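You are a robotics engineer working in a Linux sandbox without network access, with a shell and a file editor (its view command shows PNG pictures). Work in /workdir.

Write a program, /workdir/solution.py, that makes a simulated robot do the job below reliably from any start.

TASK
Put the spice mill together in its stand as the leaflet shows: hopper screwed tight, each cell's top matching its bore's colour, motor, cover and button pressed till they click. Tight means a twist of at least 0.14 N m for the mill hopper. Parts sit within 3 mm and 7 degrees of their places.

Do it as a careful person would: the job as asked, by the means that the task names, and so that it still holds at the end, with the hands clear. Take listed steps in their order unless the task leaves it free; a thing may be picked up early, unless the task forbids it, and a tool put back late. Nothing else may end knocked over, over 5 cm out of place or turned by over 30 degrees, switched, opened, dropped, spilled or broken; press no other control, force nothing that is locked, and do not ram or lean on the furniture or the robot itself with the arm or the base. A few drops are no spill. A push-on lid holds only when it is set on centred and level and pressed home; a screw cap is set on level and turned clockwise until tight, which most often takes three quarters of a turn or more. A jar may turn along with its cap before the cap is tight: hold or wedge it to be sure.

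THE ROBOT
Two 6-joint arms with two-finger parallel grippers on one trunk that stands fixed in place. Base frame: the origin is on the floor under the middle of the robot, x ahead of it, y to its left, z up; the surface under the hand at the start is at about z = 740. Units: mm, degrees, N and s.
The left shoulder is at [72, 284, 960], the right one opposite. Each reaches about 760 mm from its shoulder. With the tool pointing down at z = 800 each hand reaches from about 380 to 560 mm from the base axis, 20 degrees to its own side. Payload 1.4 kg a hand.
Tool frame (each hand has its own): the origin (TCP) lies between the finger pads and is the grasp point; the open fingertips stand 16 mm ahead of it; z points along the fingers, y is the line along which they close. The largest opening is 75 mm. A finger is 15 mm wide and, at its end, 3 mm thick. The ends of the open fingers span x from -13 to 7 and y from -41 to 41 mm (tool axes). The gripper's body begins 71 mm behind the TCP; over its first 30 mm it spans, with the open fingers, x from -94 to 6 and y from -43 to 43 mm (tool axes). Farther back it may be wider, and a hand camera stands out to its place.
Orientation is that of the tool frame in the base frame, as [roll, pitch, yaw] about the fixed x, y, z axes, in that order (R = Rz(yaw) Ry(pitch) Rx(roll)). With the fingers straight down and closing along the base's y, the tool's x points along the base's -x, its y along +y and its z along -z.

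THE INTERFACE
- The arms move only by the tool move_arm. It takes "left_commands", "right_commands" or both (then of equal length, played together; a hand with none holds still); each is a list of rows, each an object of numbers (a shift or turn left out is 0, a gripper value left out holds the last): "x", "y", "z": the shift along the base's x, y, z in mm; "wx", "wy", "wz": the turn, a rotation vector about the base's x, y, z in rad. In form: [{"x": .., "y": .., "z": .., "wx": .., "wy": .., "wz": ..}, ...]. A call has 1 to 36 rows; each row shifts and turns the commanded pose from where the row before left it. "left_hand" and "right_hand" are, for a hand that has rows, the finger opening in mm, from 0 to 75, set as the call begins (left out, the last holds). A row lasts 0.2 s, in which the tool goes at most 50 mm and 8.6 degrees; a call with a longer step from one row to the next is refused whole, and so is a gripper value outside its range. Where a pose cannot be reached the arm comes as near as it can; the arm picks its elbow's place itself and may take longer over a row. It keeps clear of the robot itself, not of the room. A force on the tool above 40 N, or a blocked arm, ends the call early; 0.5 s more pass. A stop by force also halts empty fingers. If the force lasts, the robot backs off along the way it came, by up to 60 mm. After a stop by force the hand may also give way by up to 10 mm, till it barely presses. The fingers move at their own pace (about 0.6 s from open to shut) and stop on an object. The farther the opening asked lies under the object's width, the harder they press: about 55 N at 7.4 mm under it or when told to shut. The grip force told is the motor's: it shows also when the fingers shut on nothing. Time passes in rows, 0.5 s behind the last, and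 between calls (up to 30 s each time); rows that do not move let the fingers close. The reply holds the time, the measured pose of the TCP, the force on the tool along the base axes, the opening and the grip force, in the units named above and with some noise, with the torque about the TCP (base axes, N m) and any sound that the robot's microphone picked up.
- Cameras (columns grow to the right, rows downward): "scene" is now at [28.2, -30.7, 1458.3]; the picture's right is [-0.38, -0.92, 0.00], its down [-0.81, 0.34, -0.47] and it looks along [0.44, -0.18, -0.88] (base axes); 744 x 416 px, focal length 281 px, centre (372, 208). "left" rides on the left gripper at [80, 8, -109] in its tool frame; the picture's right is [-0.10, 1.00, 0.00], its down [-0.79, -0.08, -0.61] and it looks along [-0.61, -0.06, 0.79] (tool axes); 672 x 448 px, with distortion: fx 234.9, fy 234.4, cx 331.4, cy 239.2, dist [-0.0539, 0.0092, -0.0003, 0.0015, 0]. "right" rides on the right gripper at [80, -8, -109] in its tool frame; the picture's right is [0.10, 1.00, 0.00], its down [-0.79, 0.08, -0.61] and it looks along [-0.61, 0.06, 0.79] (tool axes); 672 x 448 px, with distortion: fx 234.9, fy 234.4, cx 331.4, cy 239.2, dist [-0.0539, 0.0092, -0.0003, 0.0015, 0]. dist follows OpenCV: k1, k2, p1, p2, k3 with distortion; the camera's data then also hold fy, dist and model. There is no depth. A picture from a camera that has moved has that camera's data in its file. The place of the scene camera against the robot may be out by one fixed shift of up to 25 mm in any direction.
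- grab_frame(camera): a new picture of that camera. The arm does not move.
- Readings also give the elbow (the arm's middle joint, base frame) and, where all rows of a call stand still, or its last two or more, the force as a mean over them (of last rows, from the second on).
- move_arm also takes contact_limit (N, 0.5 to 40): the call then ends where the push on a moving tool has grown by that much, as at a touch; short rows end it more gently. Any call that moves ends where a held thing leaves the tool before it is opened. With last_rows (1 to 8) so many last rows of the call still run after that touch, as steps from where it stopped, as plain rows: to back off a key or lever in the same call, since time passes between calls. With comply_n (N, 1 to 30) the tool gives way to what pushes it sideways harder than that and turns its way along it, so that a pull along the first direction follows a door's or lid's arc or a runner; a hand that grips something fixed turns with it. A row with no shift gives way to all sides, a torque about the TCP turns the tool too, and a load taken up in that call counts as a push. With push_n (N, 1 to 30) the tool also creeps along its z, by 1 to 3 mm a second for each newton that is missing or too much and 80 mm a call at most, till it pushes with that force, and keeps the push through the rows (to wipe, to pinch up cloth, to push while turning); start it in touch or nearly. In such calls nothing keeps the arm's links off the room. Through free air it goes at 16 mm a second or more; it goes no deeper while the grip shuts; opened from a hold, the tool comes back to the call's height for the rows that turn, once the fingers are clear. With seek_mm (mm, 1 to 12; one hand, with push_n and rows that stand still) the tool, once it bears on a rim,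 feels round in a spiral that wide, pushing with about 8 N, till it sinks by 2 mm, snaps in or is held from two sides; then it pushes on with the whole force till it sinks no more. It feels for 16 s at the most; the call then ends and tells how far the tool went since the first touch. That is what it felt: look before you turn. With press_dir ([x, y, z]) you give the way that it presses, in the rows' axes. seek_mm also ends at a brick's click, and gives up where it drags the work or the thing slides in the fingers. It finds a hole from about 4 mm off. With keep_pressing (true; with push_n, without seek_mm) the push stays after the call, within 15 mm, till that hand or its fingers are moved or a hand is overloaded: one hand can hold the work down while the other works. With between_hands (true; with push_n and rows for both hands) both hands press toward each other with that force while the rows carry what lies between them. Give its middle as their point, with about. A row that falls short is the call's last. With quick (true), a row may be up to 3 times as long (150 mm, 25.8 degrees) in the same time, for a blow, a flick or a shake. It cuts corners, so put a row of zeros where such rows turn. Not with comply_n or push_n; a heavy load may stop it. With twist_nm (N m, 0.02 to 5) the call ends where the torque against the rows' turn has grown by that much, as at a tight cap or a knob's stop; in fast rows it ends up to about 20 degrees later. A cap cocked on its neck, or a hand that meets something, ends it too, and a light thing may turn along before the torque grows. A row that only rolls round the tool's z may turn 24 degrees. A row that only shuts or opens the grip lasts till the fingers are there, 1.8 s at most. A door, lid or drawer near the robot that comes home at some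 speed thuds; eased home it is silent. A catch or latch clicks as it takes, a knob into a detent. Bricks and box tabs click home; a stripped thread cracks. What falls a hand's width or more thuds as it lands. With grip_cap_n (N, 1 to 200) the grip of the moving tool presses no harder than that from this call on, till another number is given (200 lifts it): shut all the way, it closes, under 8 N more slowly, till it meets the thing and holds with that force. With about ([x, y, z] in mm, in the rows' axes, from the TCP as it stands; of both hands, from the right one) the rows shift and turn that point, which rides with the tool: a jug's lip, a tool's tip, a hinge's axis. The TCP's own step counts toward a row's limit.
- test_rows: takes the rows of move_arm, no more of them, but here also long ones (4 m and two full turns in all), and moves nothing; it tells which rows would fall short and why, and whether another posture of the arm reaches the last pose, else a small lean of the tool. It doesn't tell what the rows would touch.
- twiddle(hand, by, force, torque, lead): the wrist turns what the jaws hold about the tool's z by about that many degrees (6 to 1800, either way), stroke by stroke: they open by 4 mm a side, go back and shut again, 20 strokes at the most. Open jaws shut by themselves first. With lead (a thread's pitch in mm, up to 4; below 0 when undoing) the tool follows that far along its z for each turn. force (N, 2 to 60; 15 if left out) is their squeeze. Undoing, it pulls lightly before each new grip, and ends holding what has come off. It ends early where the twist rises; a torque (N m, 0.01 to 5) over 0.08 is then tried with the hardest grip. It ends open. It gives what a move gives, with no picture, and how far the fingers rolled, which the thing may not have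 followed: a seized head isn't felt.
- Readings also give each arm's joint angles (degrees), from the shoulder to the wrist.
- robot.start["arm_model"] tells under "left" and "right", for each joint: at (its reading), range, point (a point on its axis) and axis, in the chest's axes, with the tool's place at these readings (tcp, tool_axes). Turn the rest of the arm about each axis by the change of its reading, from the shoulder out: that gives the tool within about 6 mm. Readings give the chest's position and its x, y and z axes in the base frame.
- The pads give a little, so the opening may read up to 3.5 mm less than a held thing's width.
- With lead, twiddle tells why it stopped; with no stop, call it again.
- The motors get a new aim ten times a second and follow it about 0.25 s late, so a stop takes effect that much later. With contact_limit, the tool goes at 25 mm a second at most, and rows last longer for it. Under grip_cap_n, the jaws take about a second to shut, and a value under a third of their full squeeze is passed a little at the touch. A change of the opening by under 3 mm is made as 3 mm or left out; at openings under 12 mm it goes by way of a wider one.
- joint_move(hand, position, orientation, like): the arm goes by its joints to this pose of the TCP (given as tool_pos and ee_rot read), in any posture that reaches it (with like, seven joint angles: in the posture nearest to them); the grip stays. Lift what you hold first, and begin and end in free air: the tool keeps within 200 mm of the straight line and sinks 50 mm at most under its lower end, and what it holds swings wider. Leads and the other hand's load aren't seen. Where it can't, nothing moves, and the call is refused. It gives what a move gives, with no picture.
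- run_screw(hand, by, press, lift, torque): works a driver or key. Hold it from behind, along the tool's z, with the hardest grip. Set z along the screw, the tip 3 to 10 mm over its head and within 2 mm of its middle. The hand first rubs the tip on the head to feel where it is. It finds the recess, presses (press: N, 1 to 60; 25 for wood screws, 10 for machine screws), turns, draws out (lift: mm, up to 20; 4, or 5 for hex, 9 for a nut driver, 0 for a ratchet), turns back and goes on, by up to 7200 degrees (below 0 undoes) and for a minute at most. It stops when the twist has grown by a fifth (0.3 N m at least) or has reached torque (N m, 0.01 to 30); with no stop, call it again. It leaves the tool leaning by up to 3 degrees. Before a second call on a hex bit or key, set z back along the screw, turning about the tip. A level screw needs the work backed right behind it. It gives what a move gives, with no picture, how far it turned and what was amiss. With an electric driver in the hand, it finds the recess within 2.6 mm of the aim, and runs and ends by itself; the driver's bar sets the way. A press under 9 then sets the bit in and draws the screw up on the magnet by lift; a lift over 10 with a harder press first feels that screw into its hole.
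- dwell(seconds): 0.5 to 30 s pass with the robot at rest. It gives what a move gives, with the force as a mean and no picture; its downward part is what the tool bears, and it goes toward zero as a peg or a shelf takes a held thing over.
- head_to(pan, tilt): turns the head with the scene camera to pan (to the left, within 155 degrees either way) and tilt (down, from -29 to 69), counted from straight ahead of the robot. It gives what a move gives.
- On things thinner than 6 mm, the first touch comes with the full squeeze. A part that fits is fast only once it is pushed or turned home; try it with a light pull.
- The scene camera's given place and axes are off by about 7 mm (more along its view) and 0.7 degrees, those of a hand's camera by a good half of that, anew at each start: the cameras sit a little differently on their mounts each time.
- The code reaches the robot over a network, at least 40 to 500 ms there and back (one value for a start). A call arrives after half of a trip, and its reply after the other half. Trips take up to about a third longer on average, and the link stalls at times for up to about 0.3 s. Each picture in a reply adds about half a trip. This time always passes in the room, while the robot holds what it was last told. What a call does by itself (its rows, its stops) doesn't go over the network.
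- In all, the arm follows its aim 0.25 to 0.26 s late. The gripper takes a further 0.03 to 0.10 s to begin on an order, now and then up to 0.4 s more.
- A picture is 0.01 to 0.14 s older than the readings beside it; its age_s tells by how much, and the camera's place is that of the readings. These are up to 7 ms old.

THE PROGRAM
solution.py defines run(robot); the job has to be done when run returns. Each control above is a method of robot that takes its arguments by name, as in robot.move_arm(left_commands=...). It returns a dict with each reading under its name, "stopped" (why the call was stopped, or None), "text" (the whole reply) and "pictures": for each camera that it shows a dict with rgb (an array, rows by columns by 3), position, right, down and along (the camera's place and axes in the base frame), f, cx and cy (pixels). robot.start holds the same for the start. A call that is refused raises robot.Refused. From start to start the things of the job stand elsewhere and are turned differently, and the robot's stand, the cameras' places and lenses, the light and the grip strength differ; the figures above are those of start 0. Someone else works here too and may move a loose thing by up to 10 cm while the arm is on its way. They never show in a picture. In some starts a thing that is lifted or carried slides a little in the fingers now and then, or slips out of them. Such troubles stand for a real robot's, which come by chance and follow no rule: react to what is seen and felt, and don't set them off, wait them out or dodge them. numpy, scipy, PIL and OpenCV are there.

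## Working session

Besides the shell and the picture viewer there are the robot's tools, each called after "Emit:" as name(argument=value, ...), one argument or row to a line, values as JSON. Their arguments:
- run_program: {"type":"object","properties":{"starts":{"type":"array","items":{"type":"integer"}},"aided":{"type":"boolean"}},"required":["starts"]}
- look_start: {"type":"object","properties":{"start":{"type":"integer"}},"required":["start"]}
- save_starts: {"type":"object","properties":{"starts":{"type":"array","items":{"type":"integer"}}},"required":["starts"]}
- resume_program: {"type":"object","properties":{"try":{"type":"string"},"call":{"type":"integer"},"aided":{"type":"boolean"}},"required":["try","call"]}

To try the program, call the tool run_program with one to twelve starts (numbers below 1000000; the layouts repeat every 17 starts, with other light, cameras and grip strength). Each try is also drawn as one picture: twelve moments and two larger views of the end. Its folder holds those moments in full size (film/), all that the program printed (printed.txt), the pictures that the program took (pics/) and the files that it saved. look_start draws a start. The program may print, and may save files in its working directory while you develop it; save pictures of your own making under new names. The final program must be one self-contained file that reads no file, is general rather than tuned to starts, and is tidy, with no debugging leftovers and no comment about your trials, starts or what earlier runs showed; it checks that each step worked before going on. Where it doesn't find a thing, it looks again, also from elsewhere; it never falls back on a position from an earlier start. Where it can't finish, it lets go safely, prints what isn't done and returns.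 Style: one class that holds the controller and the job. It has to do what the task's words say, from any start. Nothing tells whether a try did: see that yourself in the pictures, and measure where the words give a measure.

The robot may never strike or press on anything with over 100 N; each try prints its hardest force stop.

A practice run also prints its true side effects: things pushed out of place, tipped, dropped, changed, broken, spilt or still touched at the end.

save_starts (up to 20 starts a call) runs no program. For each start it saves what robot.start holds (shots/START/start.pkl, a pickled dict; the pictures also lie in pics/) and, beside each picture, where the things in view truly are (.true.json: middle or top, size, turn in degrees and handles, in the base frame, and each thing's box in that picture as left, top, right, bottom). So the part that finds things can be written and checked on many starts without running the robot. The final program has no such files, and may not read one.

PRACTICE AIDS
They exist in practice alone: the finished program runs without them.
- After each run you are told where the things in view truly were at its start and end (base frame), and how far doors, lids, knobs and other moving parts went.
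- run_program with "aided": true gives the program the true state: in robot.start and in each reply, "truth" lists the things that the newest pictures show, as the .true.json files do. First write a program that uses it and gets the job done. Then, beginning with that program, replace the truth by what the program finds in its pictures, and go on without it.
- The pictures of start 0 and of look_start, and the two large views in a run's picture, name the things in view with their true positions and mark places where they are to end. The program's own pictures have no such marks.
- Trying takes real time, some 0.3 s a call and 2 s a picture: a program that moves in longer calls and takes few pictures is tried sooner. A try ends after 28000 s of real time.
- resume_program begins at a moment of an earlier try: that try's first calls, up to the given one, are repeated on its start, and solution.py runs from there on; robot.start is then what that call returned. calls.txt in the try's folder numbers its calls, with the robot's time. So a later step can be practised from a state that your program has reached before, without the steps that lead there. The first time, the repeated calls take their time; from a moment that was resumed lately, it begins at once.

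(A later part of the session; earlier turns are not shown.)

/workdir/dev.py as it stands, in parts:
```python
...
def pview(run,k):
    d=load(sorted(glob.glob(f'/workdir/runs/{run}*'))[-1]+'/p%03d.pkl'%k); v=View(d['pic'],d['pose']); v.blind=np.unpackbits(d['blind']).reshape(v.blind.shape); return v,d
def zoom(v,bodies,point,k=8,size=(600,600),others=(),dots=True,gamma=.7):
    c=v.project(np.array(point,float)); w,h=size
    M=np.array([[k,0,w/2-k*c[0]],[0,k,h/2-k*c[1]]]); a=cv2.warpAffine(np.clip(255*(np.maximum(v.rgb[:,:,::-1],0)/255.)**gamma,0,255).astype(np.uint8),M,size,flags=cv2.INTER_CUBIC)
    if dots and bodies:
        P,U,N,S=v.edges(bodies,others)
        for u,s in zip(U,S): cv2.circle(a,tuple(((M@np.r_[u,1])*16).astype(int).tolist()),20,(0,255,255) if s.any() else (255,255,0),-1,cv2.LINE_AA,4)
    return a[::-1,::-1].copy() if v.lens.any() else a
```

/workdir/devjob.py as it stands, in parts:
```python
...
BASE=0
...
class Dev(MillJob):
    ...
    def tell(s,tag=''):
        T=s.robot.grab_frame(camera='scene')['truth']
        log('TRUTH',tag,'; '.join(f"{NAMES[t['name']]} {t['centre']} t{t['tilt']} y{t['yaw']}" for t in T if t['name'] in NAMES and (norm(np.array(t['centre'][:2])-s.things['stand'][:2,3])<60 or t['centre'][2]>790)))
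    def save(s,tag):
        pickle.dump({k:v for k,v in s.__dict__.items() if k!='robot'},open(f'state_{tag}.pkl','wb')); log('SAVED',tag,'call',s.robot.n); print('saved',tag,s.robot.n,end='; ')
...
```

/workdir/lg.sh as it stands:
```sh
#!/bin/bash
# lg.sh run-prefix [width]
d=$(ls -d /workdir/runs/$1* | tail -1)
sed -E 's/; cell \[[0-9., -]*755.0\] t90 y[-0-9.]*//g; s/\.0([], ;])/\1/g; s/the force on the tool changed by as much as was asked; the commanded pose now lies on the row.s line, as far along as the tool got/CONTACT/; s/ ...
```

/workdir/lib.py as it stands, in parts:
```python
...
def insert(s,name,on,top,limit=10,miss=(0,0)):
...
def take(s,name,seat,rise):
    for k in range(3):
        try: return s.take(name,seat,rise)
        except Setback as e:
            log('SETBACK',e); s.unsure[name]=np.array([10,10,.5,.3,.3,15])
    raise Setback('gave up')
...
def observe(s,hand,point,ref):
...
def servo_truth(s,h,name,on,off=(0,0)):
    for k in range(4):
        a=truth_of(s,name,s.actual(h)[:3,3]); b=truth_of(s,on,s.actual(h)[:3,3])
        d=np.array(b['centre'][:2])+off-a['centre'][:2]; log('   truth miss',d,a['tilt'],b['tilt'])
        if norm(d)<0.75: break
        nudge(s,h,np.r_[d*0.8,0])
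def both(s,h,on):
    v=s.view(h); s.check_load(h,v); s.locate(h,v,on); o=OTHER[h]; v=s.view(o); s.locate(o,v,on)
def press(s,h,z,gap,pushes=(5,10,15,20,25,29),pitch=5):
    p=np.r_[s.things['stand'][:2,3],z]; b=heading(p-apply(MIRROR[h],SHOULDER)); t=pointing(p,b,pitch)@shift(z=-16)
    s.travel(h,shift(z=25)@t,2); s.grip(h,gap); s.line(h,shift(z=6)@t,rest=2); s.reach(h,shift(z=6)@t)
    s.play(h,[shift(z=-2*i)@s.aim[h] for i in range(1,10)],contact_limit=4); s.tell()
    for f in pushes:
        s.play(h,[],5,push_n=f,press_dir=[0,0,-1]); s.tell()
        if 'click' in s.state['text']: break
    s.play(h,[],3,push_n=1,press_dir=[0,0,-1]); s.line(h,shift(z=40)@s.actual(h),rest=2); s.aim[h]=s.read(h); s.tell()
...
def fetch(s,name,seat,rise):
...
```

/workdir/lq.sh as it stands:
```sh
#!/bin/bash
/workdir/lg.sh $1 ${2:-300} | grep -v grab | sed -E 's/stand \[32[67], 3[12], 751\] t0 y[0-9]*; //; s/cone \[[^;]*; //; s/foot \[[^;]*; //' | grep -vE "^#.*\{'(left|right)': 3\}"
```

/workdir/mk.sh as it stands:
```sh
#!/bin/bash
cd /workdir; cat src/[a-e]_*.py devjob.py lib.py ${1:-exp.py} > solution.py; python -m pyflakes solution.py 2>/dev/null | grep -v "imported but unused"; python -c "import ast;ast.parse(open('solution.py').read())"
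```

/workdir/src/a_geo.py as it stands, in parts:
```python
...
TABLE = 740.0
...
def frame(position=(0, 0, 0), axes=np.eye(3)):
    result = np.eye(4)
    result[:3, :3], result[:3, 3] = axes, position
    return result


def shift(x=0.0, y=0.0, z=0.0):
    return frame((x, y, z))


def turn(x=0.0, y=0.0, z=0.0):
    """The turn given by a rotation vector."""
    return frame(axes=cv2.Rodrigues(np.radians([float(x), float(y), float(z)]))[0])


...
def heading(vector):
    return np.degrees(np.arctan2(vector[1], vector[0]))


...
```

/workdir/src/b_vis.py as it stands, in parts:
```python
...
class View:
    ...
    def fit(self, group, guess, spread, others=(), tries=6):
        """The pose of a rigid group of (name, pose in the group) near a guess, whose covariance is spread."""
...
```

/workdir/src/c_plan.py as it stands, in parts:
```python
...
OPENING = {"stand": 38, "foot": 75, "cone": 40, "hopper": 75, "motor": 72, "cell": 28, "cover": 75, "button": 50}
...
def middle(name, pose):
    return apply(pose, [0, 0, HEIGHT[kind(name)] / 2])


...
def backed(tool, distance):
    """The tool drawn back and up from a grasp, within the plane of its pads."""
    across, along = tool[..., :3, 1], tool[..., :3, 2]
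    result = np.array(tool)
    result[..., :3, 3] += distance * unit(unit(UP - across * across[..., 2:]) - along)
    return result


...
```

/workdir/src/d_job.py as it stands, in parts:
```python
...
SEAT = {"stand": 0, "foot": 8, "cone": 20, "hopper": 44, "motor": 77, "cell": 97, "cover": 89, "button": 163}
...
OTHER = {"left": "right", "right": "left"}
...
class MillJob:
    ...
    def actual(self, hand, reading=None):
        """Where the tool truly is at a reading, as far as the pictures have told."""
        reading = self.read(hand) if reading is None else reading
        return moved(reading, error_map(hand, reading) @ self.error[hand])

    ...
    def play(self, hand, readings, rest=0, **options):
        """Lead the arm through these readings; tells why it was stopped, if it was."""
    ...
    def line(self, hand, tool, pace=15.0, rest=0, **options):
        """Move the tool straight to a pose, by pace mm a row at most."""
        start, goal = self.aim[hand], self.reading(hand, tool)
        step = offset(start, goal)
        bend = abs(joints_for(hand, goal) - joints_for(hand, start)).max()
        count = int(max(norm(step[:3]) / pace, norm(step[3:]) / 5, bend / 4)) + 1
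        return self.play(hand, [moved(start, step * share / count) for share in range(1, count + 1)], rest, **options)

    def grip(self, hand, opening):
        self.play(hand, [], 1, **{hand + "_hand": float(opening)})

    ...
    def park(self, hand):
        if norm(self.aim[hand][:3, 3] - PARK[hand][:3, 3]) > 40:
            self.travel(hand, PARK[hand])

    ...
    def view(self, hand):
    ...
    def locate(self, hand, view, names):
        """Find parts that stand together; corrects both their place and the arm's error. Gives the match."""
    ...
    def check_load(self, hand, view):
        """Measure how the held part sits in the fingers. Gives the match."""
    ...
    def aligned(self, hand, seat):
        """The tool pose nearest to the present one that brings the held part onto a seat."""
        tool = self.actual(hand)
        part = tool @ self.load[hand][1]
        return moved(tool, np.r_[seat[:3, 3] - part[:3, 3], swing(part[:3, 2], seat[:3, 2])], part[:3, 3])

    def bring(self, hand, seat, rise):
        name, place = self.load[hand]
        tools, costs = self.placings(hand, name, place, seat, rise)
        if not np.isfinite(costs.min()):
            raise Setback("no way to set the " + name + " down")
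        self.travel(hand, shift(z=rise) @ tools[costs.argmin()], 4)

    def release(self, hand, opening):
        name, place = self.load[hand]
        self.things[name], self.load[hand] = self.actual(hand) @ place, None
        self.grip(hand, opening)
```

```bash
cd /workdir && cat >> lib.py <<'EOF'
def part(s,name,on,top,miss=(0,0)):
    base=frame(np.r_[s.things['motor'][:2,3],TABLE]); seat=base@shift(z=SEAT[name]); rise=top+22-SEAT[name]
    if name=='button': h=take(s,name,seat,rise)
    else: h=fetch(s,name,seat,rise)
    s.bring(h,seat,rise); v=s.view(h); s.check_load(h,v); s.locate(h,v,on)
    base=frame(np.r_[s.things[on[0]][:2,3],TABLE])
    s.line(h,s.aligned(h,base@shift(z=top+12)),rest=2); s.line(h,s.aligned(h,base@shift(z=top+4)),rest=2)
    observe(s,OTHER[h],base[:3,3]+[0,0,top],heading(s.actual(h)[:3,1])+90)
    both(s,h,on); servo_truth(s,h,name,on[0],miss); both(s,h,on); s.save(name+'_over')
    s.play(h,[shift(z=-2.5*i)@s.aim[h] for i in range(1,int((top+14-SEAT[name])/2.5))],2,contact_limit=4); s.tell(); both(s,h,on)
    s.release(h,OPENING[name]); s.line(h,backed(s.actual(h),70),rest=4); s.tell(); s.view(h); s.view(OTHER[h]); s.save(name+'_set'); s.park(OTHER[h]); return h
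EOF
sed -i "s/if 'click' in s.state\['text'\]: break/if 'heard' in s.state['text']: log({k:v for k,v in s.state.items() if 'snap' in str(v) and k!='text'}); break/" lib.py
cat > exp.py <<'EOF'
RESUME='023_start10/state_cell1.pkl'; BASE=405
SEAT.update(cover=87,button=161)
def script(s):
    s.park('right'); s.things['motor']=frame((327,31,817))@turn(z=139)
    s.things['cell0']=frame((318,39,845)); s.things['cell1']=frame((336,24,845))
    h=part(s,'cover',['motor','cell0','cell1'],155)
    s.park('right'); press(s,'left',TABLE+166,22); s.save('cover_in')
    s.things['cover']=frame((327,31,827)); s.grip('left',75)
    h=part(s,'button',['cover'],169)
    s.park('right'); press(s,'left',TABLE+184,0); s.save('button_in')
EOF
./mk.sh
```

```text
(no output)
```

Emit:
resume_program(
  try="023_start10",
  call=405,
  aided=true,
)

```text
start 10: the program ran to its end; ended at 667 s after 10 calls; force stops 0; side effects: none; picture: runs/024_start10/film.png
truly, at the start (base frame, mm): mill stand middle [470.0, 41.0, 751.0], turned 109.0 degrees; mill foot middle [566.0, 154.0, 762.0], turned -81.0 degrees; grinding cone middle [678.0, 6.0, 773.0], turned -16.0 degrees; battery cell middle [446.0, -65.0, 755.0], turned -85.0 degrees; battery cell middle [449.0, -98.0, 755.0], turned -85.0 degrees; battery cell middle [452.0, -132.0, 755.0], turned -85.0 degrees; battery cell middle [454.0, -166.0, 755.0], turned -85.0 degrees; mill hopper middle [569.0, -117.0, 760.0], turned 89.0 degrees; motor unit middle [608.0, 11.0, 769.0], turned 109.0 degrees; mill cover middle [595.0, -222.0, 765.0], turned -119.0 degrees; mill button middle [344.0, -121.0, 747.0], turned 76.0 degrees; drive spindle middle [450.0, -483.0, 777.0], turned -90.0 degrees;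 food pusher middle [450.0, -619.0, 767.0], turned -90.0 degrees; paddle knob middle [450.0, -550.0, 748.0], turned 180.0 degrees; whipping paddle middle [480.0, -385.0, 769.0], turned -75.0 degrees; processor base middle [575.0, -571.0, 807.0], turned -90.0 degrees
truly, at the end (base frame, mm): mill stand middle [327.0, 31.0, 751.0], turned 100.0 degrees; mill foot middle [327.0, 31.0, 770.0], turned -133.0 degrees; grinding cone middle [326.0, 31.0, 793.0], turned -70.0 degrees; battery cell middle [445.0, -63.0, 755.0], turned -85.0 degrees; battery cell middle [336.0, 23.0, 870.0], turned -47.0 degrees; battery cell middle [453.0, -131.0, 755.0], turned -85.0 degrees; battery cell middle [455.0, -164.0, 755.0], turned -85.0 degrees; mill hopper middle [327.0, 31.0, 804.0], turned -129.0 degrees; motor unit middle [327.0, 31.0, 846.0], turned 93.0 degrees; mill cover middle [595.0, -222.0, 765.0], turned -119.0 degrees; mill button middle [344.0, -121.0, 747.0], turned 76.0 degrees; processor lid middle [650.0, -365.0, 765.0], turned 180.0 degrees; whipping paddle middle [480.0, -385.0, 769.0], turned -75.0 degrees; cell rest middle [451.0, -114.0, 747.0], turned -85.0 degrees; processor base middle [575.0, -571.0, 807.0], turned -90.0 degrees; spice mill leaflet middle [839.0, 0.0, 873.0], turned -90.0 degrees
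cell0','cell1'],155)
  File "solution.py", line 1033, in part
    else: h=fetch(s,name,seat,rise)
            ~~~~~^^^^^^^^^^^^^^^^^^
  File "solution.py", line 1014, in fetch
    h=take(s,name,None,20)
  File "solution.py", line 941, in take
    raise Setback('gave up')
<run_path>.Setback: gave up
```

```bash
cd /workdir && ./lq.sh 024 290 | sed -E 's/cell \[[^;]*; //g; s/hopper \[[^;]*; //; s/ err \[.*//' | head -120
```

```text
#406 t652.6  {'right': 23} [128 -540.9 1026.6] [179.8 0.2 106] F[-0.5 0.2 -0.5] T[-0.02 -0.07 0.05] g22.4/0.0
   direct right 1.1165338301962004
#407 t654  {'right': 1, 'right_hand': 75.0} [127.7 -540.9 1026.7] [-180 0.2 105.7] F[-0.27 0.43 -0.25] T[-0.01 0.02 0] g74.5/0.1
#408 t659.7  {'right': 25} [587 -234.7 845.4] [179.5 30.2 -118.7] F[0.52 0.09 0.18] T[-0.02 0 -0.02] g74.5/0.1
   locate ['cover'] m 0.33 moved [0. 0. 0.] axis [27.8 50.1  0. ] truth [595, -222, 765] tilt 90 yaw -119 est-truth [0. 0. 0.]
SETBACK the cover is not where it was
#410 t661.2  {'right': 1, 'right_hand': 75.0} [587 -234.7 845.3] [179.5 30.2 -118.7] F[0.45 0.19 0.63] T[0.02 0.01 0.01] g74.5/0.0
#411 t663  {'right': 5} [586.9 -234.7 845.2] [179.5 30.2 -118.7] F[0.57 0.19 0.38] T[0.03 0.03 -0.01] g74.5/0.1
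   locate ['cover'] m 0.32 moved [0. 0. 0.] axis [27.8 50.1  0. ] truth [595, -222, 765] tilt 90 yaw -119 est-truth [0. 0. 0.]
SETBACK the cover is not where it was
#413 t664.4  {'right': 1, 'right_hand': 75.0} [586.9 -234.7 845.1] [179.4 30.2 -118.7] F[-0.11 -0.19 0.19] T[-0.02 0.02 -0.01] g74.5/0.1
#414 t666.1  {'right': 5} [586.8 -234.7 845.1] [179.4 30.2 -118.7] F[0.14 0.03 0.04] T[0 0.04 0] g74.5/0.0
   locate ['cover'] m 0.33 moved [0. 0. 0.] axis [27.8 50.1  0. ] truth [595, -222, 765] tilt 90 yaw -119 est-truth [0. 0. 0.]
SETBACK the cover is not where it was
Traceback (most recent call last):
  File "solution.py", line 904, in run
    try: script(s)
         ~~~~~~^^^
  File "solution.py", line 1046, in script
    h=part(s,'cover',['motor','cell0','cell1'],155)
  File "solution.py", line 1033, in part
    else: h=fetch(s,name,seat,rise)
            ~~~~~^^^^^^^^^^^^^^^^^^
  File "solution.py", line 1014, in fetch
    h=take(s,name,None,20)
  File "solution.py", line 941, in take
    raise Setback('gave up')
<run_path>.Setback: gave up
```

```bash
cd /workdir && cat > tmp/z.py <<'EOF'
import sys; sys.path.insert(0,'/workdir')
from dev import *
v,d=pview('024',0); H=d['things']['cover']
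H,m,c=v.fit([('cover',np.eye(4))],H,np.diag([8,8,3,1,1,5.])**2); print(m,middle('cover',H),np.degrees(H[:3,2]))
I= [zoom(v,[('cover',H)],middle('cover',H),7,(700,750),dots=f) for f in (0,1)]
cv2.imwrite('tmp/a.png',np.hstack(I))
EOF
python tmp/z.py
```

```text
0.33261182481481705 [ 595.35 -222.14  760.16] [26.81 50.61  1.47]
```

View /workdir/tmp/a.png

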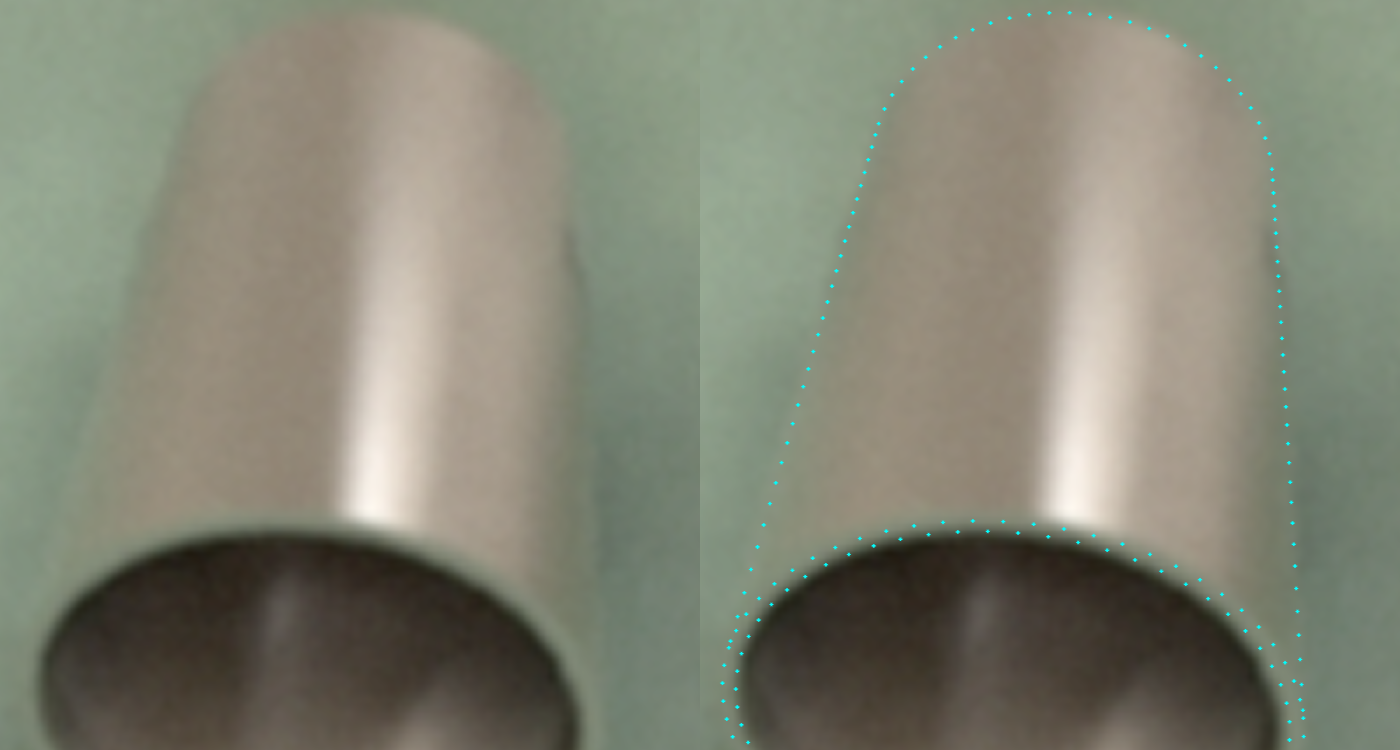

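```bash
cd /workdir && ls && wc -l src/*.py *.py && cat src/a_geo.py
```

```text
base.py
cal.py
calf.py
cals.py
dev.py
devjob.py
exp.py
kin.py
lg.sh
lib.py
lq.sh
mk.sh
mont.py
pics
runs
sh.py
shots
solution.py
src
start0
tmp
   145 src/a_geo.py
   293 src/b_vis.py
    85 src/c_plan.py
   308 src/d_job.py
    35 base.py
    30 cal.py
    64 calf.py
   122 cals.py
    40 dev.py
    70 devjob.py
    10 exp.py
    64 kin.py
   139 lib.py
    23 mont.py
    10 sh.py
  1050 solution.py
  2488 total
import cv2
import numpy as np
from scipy.spatial.transform import Rotation

HANDS = ("left", "right")
TABLE = 740.0
UP = np.array([0.0, 0.0, 1.0])
inv = np.linalg.inv
norm = np.linalg.norm


# ---------------------------------------------------------------- frames (4 x 4, mm and degrees)

def frame(position=(0, 0, 0), axes=np.eye(3)):
    result = np.eye(4)
    result[:3, :3], result[:3, 3] = axes, position
    return result


def shift(x=0.0, y=0.0, z=0.0):
    return frame((x, y, z))


def turn(x=0.0, y=0.0, z=0.0):
    """The turn given by a rotation vector."""
    return frame(axes=cv2.Rodrigues(np.radians([float(x), float(y), float(z)]))[0])


def euler(position, angles):
    return frame(position, Rotation.from_euler("xyz", angles, degrees=True).as_matrix())


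def apply(pose, points):
    """Points carried by a pose, or by each of a stack of poses."""
    turned = np.asarray(points, float) @ np.swapaxes(pose[..., :3, :3], -1, -2)
    return turned + (pose[:3, 3] if pose.ndim == 2 else pose[..., None, :3, 3])


def unit(vectors):
    return vectors / np.maximum(norm(vectors, axis=-1, keepdims=True), 1e-9)


def offset(start, end):
    """Shift and rotation vector that lead from one pose to another, in base axes."""
    rotation = Rotation.from_matrix(end[:3, :3] @ start[:3, :3].T)
    return np.r_[end[:3, 3] - start[:3, 3], rotation.as_rotvec(degrees=True)]


def moved(pose, step, pivot=None):
    """A pose shifted by step[:3] and turned by step[3:] about its origin or a pivot."""
    spin, result = Rotation.from_rotvec(step[..., 3:], degrees=True).as_matrix(), np.array(pose)
    result[..., :3, :3] = spin @ pose[..., :3, :3]
    result[..., :3, 3] += step[..., :3]
    if pivot is not None:
        result[:3, 3] += (spin - np.eye(3)) @ (pose[:3, 3] - pivot)
    return result


def swing(start, end):
    """The shortest rotation vector from one direction to another."""
    across = np.cross(start, end)
    return unit(across) * np.degrees(np.arctan2(norm(across), start @ end))


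def angle(one, other):
    return np.degrees(np.arctan2(norm(np.cross(one, other)), one @ other))


def heading(vector):
    return np.degrees(np.arctan2(vector[1], vector[0]))


def pointing(position, yaw=0.0, pitch=0.0, roll=0.0):
    """A tool pose with the fingers down, leaning by pitch towards the direction yaw."""
    return frame(position) @ turn(z=yaw) @ turn(y=180 - pitch) @ turn(z=roll)


# ---------------------------------------------------------------- the arms

MIRROR = {"right": np.eye(4), "left": np.diag([1.0, -1, 1, 1])}
SHOULDER = np.array([60.0, -300, 960])
LINKS = (((0, 0, 0), 2), ((20, 0, 0), 1), ((0, 0, 264), 1), ((-60, 0, 245), 1), ((0, 0, 74), 0), ((0, 35.35, 0), 1))
FLANGE = shift(44, 130.95, 0) @ turn(x=-90)
LOWEST = np.array([-148, -88, 20, -88, 2, -118])
HIGHEST = np.array([173, 118, 175, 88, 178, 118])


def chain(hand, joints):
    """The frames of the six joints and of the tool, for a set of joint angles or a stack of them."""
    joints = np.radians(joints)
    pose, frames = frame(SHOULDER), []
    for index, (link, axis) in enumerate(LINKS):
        step, one, other = np.tile(frame(link), (*joints.shape[:-1], 1, 1)), (axis + 1) % 3, (axis + 2) % 3
        step[..., one, one] = step[..., other, other] = np.cos(joints[..., index])
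        step[..., other, one], step[..., one, other] = np.sin(joints[..., index]), -np.sin(joints[..., index])
        pose = pose @ step
        frames.append(pose)
    return MIRROR[hand] @ np.stack(frames + [pose @ FLANGE], -3) @ MIRROR[hand]


def tool_at(hand, joints):
    return chain(hand, joints)[..., -1, :, :]


def joints_for(hand, tool):
    """Joint angles for a tool pose or a stack of them; the elbow is past its limit where the arm is too short."""
    tool = MIRROR[hand] @ tool @ MIRROR[hand] @ inv(FLANGE)
    axes = tool[..., :3, :3]
    x, y, z = np.moveaxis(tool[..., :3, 3] - 35.35 * axes[..., 1] - SHOULDER, -1, 0)
    base = np.arctan2(y, x)
    cos, sin = np.cos(base), np.sin(base)
    ahead = cos * axes[..., 0, 1] + sin * axes[..., 1, 1]
    side = cos[..., None] * axes[..., 1, :] - sin[..., None] * axes[..., 0, :]
    slope = np.arctan2(ahead, axes[..., 2, 1])
    r, z = np.hypot(x, y) - 20 - 74 * np.sin(slope), z - 74 * np.cos(slope)
    fore = np.hypot(60, 245)
    stretch = (r * r + z * z - 264 ** 2 - fore ** 2) / (2 * 264 * fore)
    bend = np.arccos(np.clip(stretch, -1, 1))
    upper = np.arctan2(r, z) - np.arctan2(fore * np.sin(bend), 264 + fore * np.cos(bend))
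    elbow = bend + np.arctan2(60, 245) - np.clip(stretch - 1, 0, 0.3)
    wrist = (slope - upper - elbow + np.pi) % (2 * np.pi) - np.pi
    return np.degrees(np.stack([base, upper, elbow, wrist, np.arccos(np.clip(side[..., 1], -1, 1)),
                                np.arctan2(side[..., 0], -side[..., 2])], -1))


def slack(hand, tool):
    """Degrees left to the nearest joint limit; negative out of reach."""
    joints = joints_for(hand, tool)
    return np.minimum(joints - LOWEST, HIGHEST - joints).min(-1)


def jacobian(hand, tool):
    """How the tool shifts and turns for each degree of each joint."""
    frames = chain(hand, joints_for(hand, tool))
    axes = np.stack([frames[..., index, :3, axis] for index, (_, axis) in enumerate(LINKS)], -2)
    levers = frames[..., 6:, :3, 3] - frames[..., :6, :3, 3]
    return np.swapaxes(np.concatenate([np.radians(np.cross(axes, levers)), axes], -1), -1, -2)


def error_map(hand, tool):
    """The error of a read tool pose per unit of six joint offsets and of six local shifts and turns."""
    usual = jacobian(hand, MIRROR[hand] @ pointing((430, -50, 800), 35) @ MIRROR[hand])
    by_joints = jacobian(hand, tool) - usual * np.repeat([1, 0], 3)[:, None]
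    return np.concatenate([by_joints, np.broadcast_to(np.eye(6), by_joints.shape)], -1)
```

```bash
cd /workdir && cat src/b_vis.py
```

```text
# ---------------------------------------------------------------- the parts

COLOURS = {
    "table": (105, 130, 105), "black": (35, 35, 37), "grey": (80, 78, 82), "white": (200, 195, 180),
    "red": (160, 35, 30), "orange": (200, 110, 40), "teal": (15, 70, 65), "steel": (135, 135, 125),
    "clear": (130, 145, 130), "quarters": (0, 0, 0), "pale": (125, 120, 108), "maroon": (85, 12, 10),
}
MATERIAL = {name: index for index, name in enumerate(COLOURS)}
PALETTE = np.array(list(COLOURS.values()), float)
VAGUE = [MATERIAL[name] for name in ("table", "steel", "clear")]

# Turned outlines: radius, height and the material from there to the next point.
PROFILES = {
    "stand": [(0, 0, "grey"), (50, 0, "grey"), (50, 4, "grey"), (46.2, 22, "grey"), (28.45, 22, "grey"),
              (26.05, 8, "grey"), (0, 8, "grey")],
    "foot": [(0, 0, "steel"), (25.5, 0, "steel"), (25.5, 36, "steel"), (21.9, 36, "black"), (21.9, 44, "black"),
             (19.5, 44, "black"), (19.5, 36, "steel"), (15.5, 6, "grey"), (0, 6, "grey")],
    "cone": [(0, 0, "white"), (15, 0, "white"), (15, 4, "white"), (5.5, 21, "white"), (3, 21, "steel"),
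             (3, 44, "orange"), (6, 44, "orange"), (6, 63, "orange"), (4.6, 66, "orange"), (0, 66, "orange")],
    "hopper": [(22.15, 0, "clear"), (25.1, 0, "teal"), (25.1, 5.8, "clear"), (25, 40, "clear"),
               (22.15, 40, "clear")],
    "motor": [(0, 0, "black"), (20.7, 0, "black"), (20.7, 5, "black"), (24.5, 5, "black"), (24.5, 10, "black"),
              (21.9, 10, "black"), (21.9, 24, "quarters"), (21.9, 58, "quarters"), (0, 58, "quarters")],
    "cell": [(0, 0, "steel"), (5, 0, "white"), (6.95, 0, "white"), (6.95, 34.6, "red"), (6.95, 48.85, "red"), (2.2, 48.85, "steel"),
             (2.2, 50, "steel"), (0, 50, "steel")],
    "cover": [(0, 72, "steel"), (24.3, 72, "steel"), (24.3, 0, "steel"), (25.5, 0, "steel"), (25.5, 73.7, "steel"),
              (3.9, 73.7, "black"), (3.9, 82, "black"), (0, 82, "black")],
    "button": [(0, 0, "black"), (12, 0, "black"), (12, 13.6, "black"), (0, 14, "black")],
}
OUTLINES = {name: np.array([point[:2] for point in points], float) for name, points in PROFILES.items()}
SKINS = {name: np.array([MATERIAL[point[2]] for point in points]) for name, points in PROFILES.items()}
RADIUS = {name: outline[:, 0].max() for name, outline in OUTLINES.items()}
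HEIGHT = {name: outline[:, 1].max() for name, outline in OUTLINES.items()}
BORE_RADIUS = 7.8
BORES = 11.9 * np.array([[1, 0], [-1, 0], [0, 1], [0, -1]])     # in the motor's frame: two red, two white


def cast(bodies, eye, rays):
    """Distance and material of the first opaque surface on each ray; bodies are (name, pose) pairs."""
    nearest, material = np.full(len(rays), np.inf), np.zeros(len(rays), int)
    for name, pose in bodies:
        origin, along = apply(inv(pose), eye), rays @ pose[:3, :3]
        solid = np.flatnonzero(SKINS[name][:-1] != MATERIAL["clear"])
        (r0, z0), (r1, z1) = OUTLINES[name][solid].T, OUTLINES[name][solid + 1].T
        z1 = z1 + 1e-3 * (z1 == z0)
        slope = (r1 - r0) / (z1 - z0)
        radius, growth = r0 + slope * (origin[2] - z0), slope * along[:, 2:]
        a = (along[:, :2] ** 2).sum(1)[:, None] - growth ** 2
        b = (along[:, :2] @ origin[:2])[:, None] - radius * growth
        with np.errstate(all="ignore"):
            root = np.sqrt(b * b - a * (origin[:2] @ origin[:2] - radius ** 2))
            reach = np.stack([(-b - root) / a, (root - b) / a])
            share = (origin[2] + reach * along[:, 2:] - z0) / (z1 - z0)
            reach = np.where((share >= 0) & (share <= 1) & (reach > 0), reach, np.inf).min(0)
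        first = np.flatnonzero(reach.min(1) < nearest)
        nearest[first], skin = reach[first].min(1), SKINS[name][solid[reach[first].argmin(1)]]
        if name == "motor":
            spot = origin[:2] + nearest[first, None] * along[first, :2]
            red = abs(spot[:, 0]) > abs(spot[:, 1])
            bore = norm(spot[:, None] - BORES, axis=2).min(1) < BORE_RADIUS
            shades = np.array([MATERIAL[shade] for shade in ("white", "red", "pale", "maroon")])
            skin = np.where(skin == MATERIAL["quarters"], shades[red + 2 * bore], skin)
        material[first] = skin
    return nearest, material


def wire(name, eye, pitch):
    """Points and tangents, about pitch apart, on a part's rims and on its silhouette as seen from eye."""
    points, tangents = [], []

    def ring(radius, height, centre=(0, 0)):
        angles = np.linspace(0, 2 * np.pi, int(np.clip(2 * np.pi * radius / pitch, 6, 90)), endpoint=False)
        points.append(np.c_[centre + radius * np.c_[np.cos(angles), np.sin(angles)], np.full(len(angles), height)])
        tangents.append(np.c_[-np.sin(angles), np.cos(angles), 0 * angles])

    def line(bearing, low, high):
        ends = np.array([[r * np.cos(bearing), r * np.sin(bearing), z] for r, z in (low, high)])
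        count = int(min(norm(ends[1] - ends[0]) / pitch, 30))
        points.append(ends[0] + (np.arange(count)[:, None] + 0.5) / max(count, 1) * (ends[1] - ends[0]))
        tangents.append(np.tile(unit(ends[1] - ends[0]), (count, 1)))

    outline, skin = OUTLINES[name], SKINS[name]
    for radius, height in outline[outline[:, 0] > 0]:
        ring(radius, height)
    for low, high in zip(outline, outline[1:]):
        if high[1] - low[1] > 2:
            touch = (low[0] + (high[0] - low[0]) / (high[1] - low[1]) * (eye[2] - low[1])) / max(norm(eye[:2]), 1e-6)
            for side in (-1, 1) if abs(touch) < 1 else ():
                line(np.arctan2(eye[1], eye[0]) + side * np.arccos(touch), low, high)
    if name == "motor":
        for quarter, centre in enumerate(BORES):
            ring(BORE_RADIUS, HEIGHT[name], centre)
            line((quarter + 0.5) * np.pi / 2, outline[-3], outline[-2])
            line((quarter + 0.5) * np.pi / 2, (11, HEIGHT[name]), outline[-2])
    return np.vstack(points), np.vstack(tangents)


# ---------------------------------------------------------------- pictures

FINGER = np.array([[-47.1, 1.8, -31.7], [-5.9, -0.2, 15.45], [6.8, 0, 16.1], [6.46, 2.86, 16.26],
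                   [6.6, 7.5, -10.55], [6.9, 23.9, -50.6], [8, 26, -62], [-75, 3, -62]])
PALM = np.array([[x, y, z] for x in (-94, 8) for y in (-46, 46) for z in (-62, -75)], float)


def finger(gap, side):
    return (FINGER + [0, gap / 2, 0]) * [1, side, 1]


def camera_pose(picture):
    axes = np.c_[picture["right"], picture["down"], picture["along"]]
    return frame(picture["position"], Rotation.from_matrix(axes).as_matrix())


class View:
    """A picture with its camera's pose, in which the outlines of known parts are matched."""

    def __init__(self, picture, pose):
        self.pose, self.eye = pose, pose[:3, 3]
        self.rgb = np.asarray(picture["rgb"], np.float32)
        self.focal = np.array([picture["f"], picture.get("fy", picture["f"])])
        self.centre = np.array([picture["cx"], picture["cy"]])
        self.lens = np.array(picture.get("dist", np.zeros(5)), float)
        self.size = np.array(self.rgb.shape[1::-1])
        self.rgb *= 115 / np.clip(np.median(self.rgb.mean(2)), 50, 160)
        self.sharp = cv2.GaussianBlur(self.rgb, (0, 0), 0.7)
        self.blind = np.ones(self.rgb.shape[:2], np.uint8)
        self.blind[3:-3, 3:-3] = 0

    def project(self, points):
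        local = (points - self.eye) @ self.pose[:3, :3]
        x, y = np.moveaxis(local[..., :2] / np.maximum(local[..., 2:], 5), -1, 0)
        k1, k2, p1, p2, _ = self.lens
        r = np.minimum(x * x + y * y, 6)
        gain = 1 + k1 * r + k2 * r * r
        bent = np.stack([x * gain + 2 * p1 * x * y + p2 * (r + 2 * x * x),
                         y * gain + 2 * p2 * x * y + p1 * (r + 2 * y * y)], -1)
        return self.centre + self.focal * bent

    def rays(self, pixels):
        flat = ((np.reshape(pixels, (-1, 1, 2)) - self.centre) / self.focal).astype(float)
        flat = cv2.undistortPoints(flat, np.eye(3), self.lens)[:, 0]
        return unit(np.c_[flat, np.ones(len(flat))]) @ self.pose[:3, :3].T

    def cells(self, pixels):
        """Row and column indices of pixels, kept inside the picture."""
        whole = np.clip(np.rint(pixels), 0, self.size - 1).astype(int)
        return whole[..., 1], whole[..., 0]

    def sees(self, points):
        return (self.blind[self.cells(self.project(points))] == 0) & ((points - self.eye) @ self.pose[:3, 2] > 20)

    def hide(self, points, margin=2):
        """Mark the convex hull of points as not to be used."""
        hull = cv2.convexHull(np.rint(np.clip(self.project(points), -2000, 2000)).astype(np.int32))
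        cv2.fillConvexPoly(self.blind, hull, 1)
        cv2.polylines(self.blind, [hull], True, 1, 2 * margin)

    def normals(self, points, tangents):
        pixels = self.project(points)
        return pixels, unit(self.project(points + 0.05 * tangents) - pixels)[:, ::-1] * [-1, 1]

    def edges(self, bodies, others=(), spacing=3.0):
        """Visible edge points of bodies, their pixels and normals, and the colour step expected across each."""
        points, tangents = [], []
        for name, pose in bodies:
            eye = apply(inv(pose), self.eye)
            spots, ways = wire(name, eye, spacing * norm(eye - [0, 0, HEIGHT[name] / 2]) / self.focal[0])
            points.append(apply(pose, spots))
            tangents.append(ways @ pose[:3, :3].T)
        points, tangents, scene = np.vstack(points), np.vstack(tangents), [*bodies, *others]
        sight = points - self.eye
        shown = self.sees(points) & (cast(scene, self.eye, unit(sight))[0] > norm(sight, axis=1) - 0.7)
        points = points[shown]
        pixels, normals = self.normals(points, tangents[shown])
        if not len(points):
            return points, pixels, normals, points
        before, after = (cast(scene, self.eye, self.rays(pixels + side * normals))[1] for side in (-1.2, 1.2))
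        step = PALETTE[after] - PALETTE[before]
        step[np.isin(before, VAGUE) & np.isin(after, VAGUE)] = 0
        return points, pixels, normals, step

    @staticmethod
    def response(gradient, step):
        """How strongly colour gradients answer to the steps expected there."""
        size = np.sqrt((gradient ** 2).sum(-1))
        return np.where(step.any(-1), np.maximum((gradient * unit(step)).sum(-1), 0.25 * size), 0.7 * size)

    def nearest_edges(self, pixels, normals, step, span):
        """For each point, the offset along its normal to the likeliest edge, and that edge's strength (0 to 1)."""
        offsets = np.arange(-np.ceil(2 * span) - 1, np.ceil(2 * span) + 1.1, 0.5)
        spots = (pixels[:, None] + normals[:, None] * offsets[:, None]).astype(np.float32)
        colours = cv2.remap(self.sharp, spots[..., 0], spots[..., 1], cv2.INTER_CUBIC, None, cv2.BORDER_REPLICATE)
        rise = self.response(colours[:, 2:] - colours[:, :-2], step[:, None])
        left, middle, right = rise[:, :-2], rise[:, 1:-1], rise[:, 2:]
        strength = middle ** 2 / (middle ** 2 + 8 ** 2) * (middle >= left) * (middle > right)
        place = offsets[2:-2] + 0.25 * np.clip((left - right) / np.minimum(left - 2 * middle + right, -1e-6), -1, 1)
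        best = np.arange(len(pixels)), (strength * np.exp(-0.5 * (place / span) ** 2)).argmax(1)
        return place[best], strength[best]

    def candidates(self, points, normals, step, shifts, count):
        """The few well separated shifts of edge points that fit the picture best."""
        soft = cv2.GaussianBlur(self.rgb, (0, 0), 1.3)
        across, down = (cv2.Sobel(soft, cv2.CV_32F, *order) / 8 for order in ((1, 0), (0, 1)))
        some = slice(None, None, len(points) // 150 + 1)
        points, normals, step = points[some], normals[some].astype(np.float32), step[some].astype(np.float32)
        weight, scores = np.where(step.any(1), 1, 0.6), []
        for part in np.array_split(shifts, len(shifts) // 2000 + 1):
            at = self.cells(self.project(points + part[:, None]))
            rise = self.response(across[at] * normals[:, :1] + down[at] * normals[:, 1:], step)
            scores.append(np.where(self.blind[at], 0.3, rise / (rise + 7)) @ weight)
        scores, best = np.concatenate(scores), []
        spots = points.mean(0) + shifts
        size = np.ptp(self.project(points), axis=0).max() / 2
        places = np.c_[self.project(spots), 2 * size * np.log(norm(spots - self.eye, axis=1))]
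        for _ in range(count):
            best.append(shifts[scores.argmax()])
            scores[norm(places - places[scores.argmax()], axis=1) < 4] = -1
        return best

    def grid(self, point, spread):
        """Shifts of a point that cover a position covariance in steps of about two pixels."""
        distance = norm(point - self.eye)
        sight = (point - self.eye) / distance
        side = unit(np.cross(self.pose[:3, 1], sight))
        axes, steps = np.array([side, np.cross(sight, side), sight]), distance / self.focal[0] * np.array([2, 2, 10])
        counts = np.minimum(2.7 * np.sqrt(np.diag(axes @ spread @ axes.T)) / steps, 40).astype(int)
        shifts = np.stack(np.meshgrid(*(np.arange(-n, n + 1) for n in counts)), -1).reshape(-1, 3) * steps @ axes
        wider = spread + axes.T @ np.diag(steps ** 2 / 16) @ axes
        return shifts[((shifts @ inv(wider)) * shifts).sum(1) < 8]

    def slopes(self, points, normals, pivot):
        """How edge points move along their normals as their body shifts and turns about a pivot."""
        pixels = self.project(points)
        slope = np.stack([((self.project(points + 0.01 * axis) - pixels) * normals).sum(1) for axis in np.eye(3)], 1)
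        return 100 * np.c_[slope, np.radians(np.cross(points - pivot, slope))]

    def refine(self, group, start, guess, pivot, prior, others, spans):
        """Pull a group of parts from a start onto the nearest edges: pose, match (0 to 1), merit, covariance."""
        pose, local = start, apply(inv(guess), pivot)
        for span in spans:
            points, pixels, normals, step = self.edges([(name, pose @ place) for name, place in group], others)
            if len(points) < 10:
                return pose, 0.0, -1.0, inv(prior)
            miss, strength = self.nearest_edges(pixels, normals, step, span)
            slopes, trust = self.slopes(points, normals, apply(pose, local)), np.where(step.any(1), 1, 0.5)
            gone = offset(guess @ frame(local), pose @ frame(local))
            noise, change = max(0.45 * span, 0.4), np.zeros(6)
            for _ in range(4):
                rest = miss - slopes @ change
                weight = strength * trust / (noise ** 2 + rest ** 2) / 2
                information = slopes.T * weight @ slopes + prior
                change = np.linalg.solve(information, slopes.T @ (weight * miss) - prior @ gone)
            pose = moved(pose, change, apply(pose, local))
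        match = (strength * np.exp(-0.5 * (rest / 0.8) ** 2)) @ trust / trust.sum()
        return pose, match, match - 0.004 * gone @ prior @ gone, inv(information)

    def fit(self, group, guess, spread, others=(), tries=6):
        """The pose of a rigid group of (name, pose in the group) near a guess, whose covariance is spread."""
        pivot = np.mean([apply(guess @ place, [0, 0, HEIGHT[name] / 2]) for name, place in group], 0)
        points, _, normals, step = self.edges([(name, guess @ place) for name, place in group], others)
        if len(points) < 10:
            return guess, 0.0, spread
        prior = inv(spread)
        starts = self.candidates(points, normals, step, self.grid(pivot, spread[:3, :3]), tries)
        fits = [self.refine(group, frame(start) @ guess, guess, pivot, prior, others, (3, 2, 1.5, 1))
                for start in starts]
        pose, match, _, spread = self.refine(group, max(fits, key=lambda fit: fit[2])[0], guess, pivot, prior,
                                             others, (1, 0.8))
        return pose, match, spread

    def calibrate(self, gap):
        """The pose of a hand's camera in its tool frame, from the outline of the fingers."""
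        points, tangents = [], []
        for side in (-1, 1):
            corners = finger(gap, side)
            for low, high, count in zip(corners, corners[1:], (16, 3, 1, 8, 14)):
                points.append(low + np.linspace(0.1, 1, count + 2)[1:-1, None] * (high - low))
                tangents.append(np.tile(unit(high - low), (count, 1)))
        points, tangents = np.vstack(points), np.vstack(tangents)
        axes, step = self.pose[:3, :3], np.zeros_like(points)
        spread = axes @ np.diag([4.0, 4, 8]) ** 2 @ axes.T
        shifts = np.vstack([self.grid(points.mean(0), spread) + axes @ [x, y, z]
                            for x in (0, 0.6) for y in (0, 0.6) for z in (-2, 0, 2)])
        error = self.candidates(points, self.normals(points, tangents)[1], step, shifts, 1)[0]
        for span in (1.5, 1, 1, 0.8):
            pixels, normals = self.normals(points + error, tangents)
            miss, strength = self.nearest_edges(pixels, normals, step, span)
            slopes = self.slopes(points + error, normals, self.eye)[:, :3]
            weight = strength / (0.15 * span ** 2 + miss ** 2)
            error = error + np.linalg.solve(slopes.T * weight @ slopes + inv(spread), slopes.T @ (weight * miss))
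        return frame(-error) @ self.pose, np.mean(strength * np.exp(-0.5 * miss ** 2))
```

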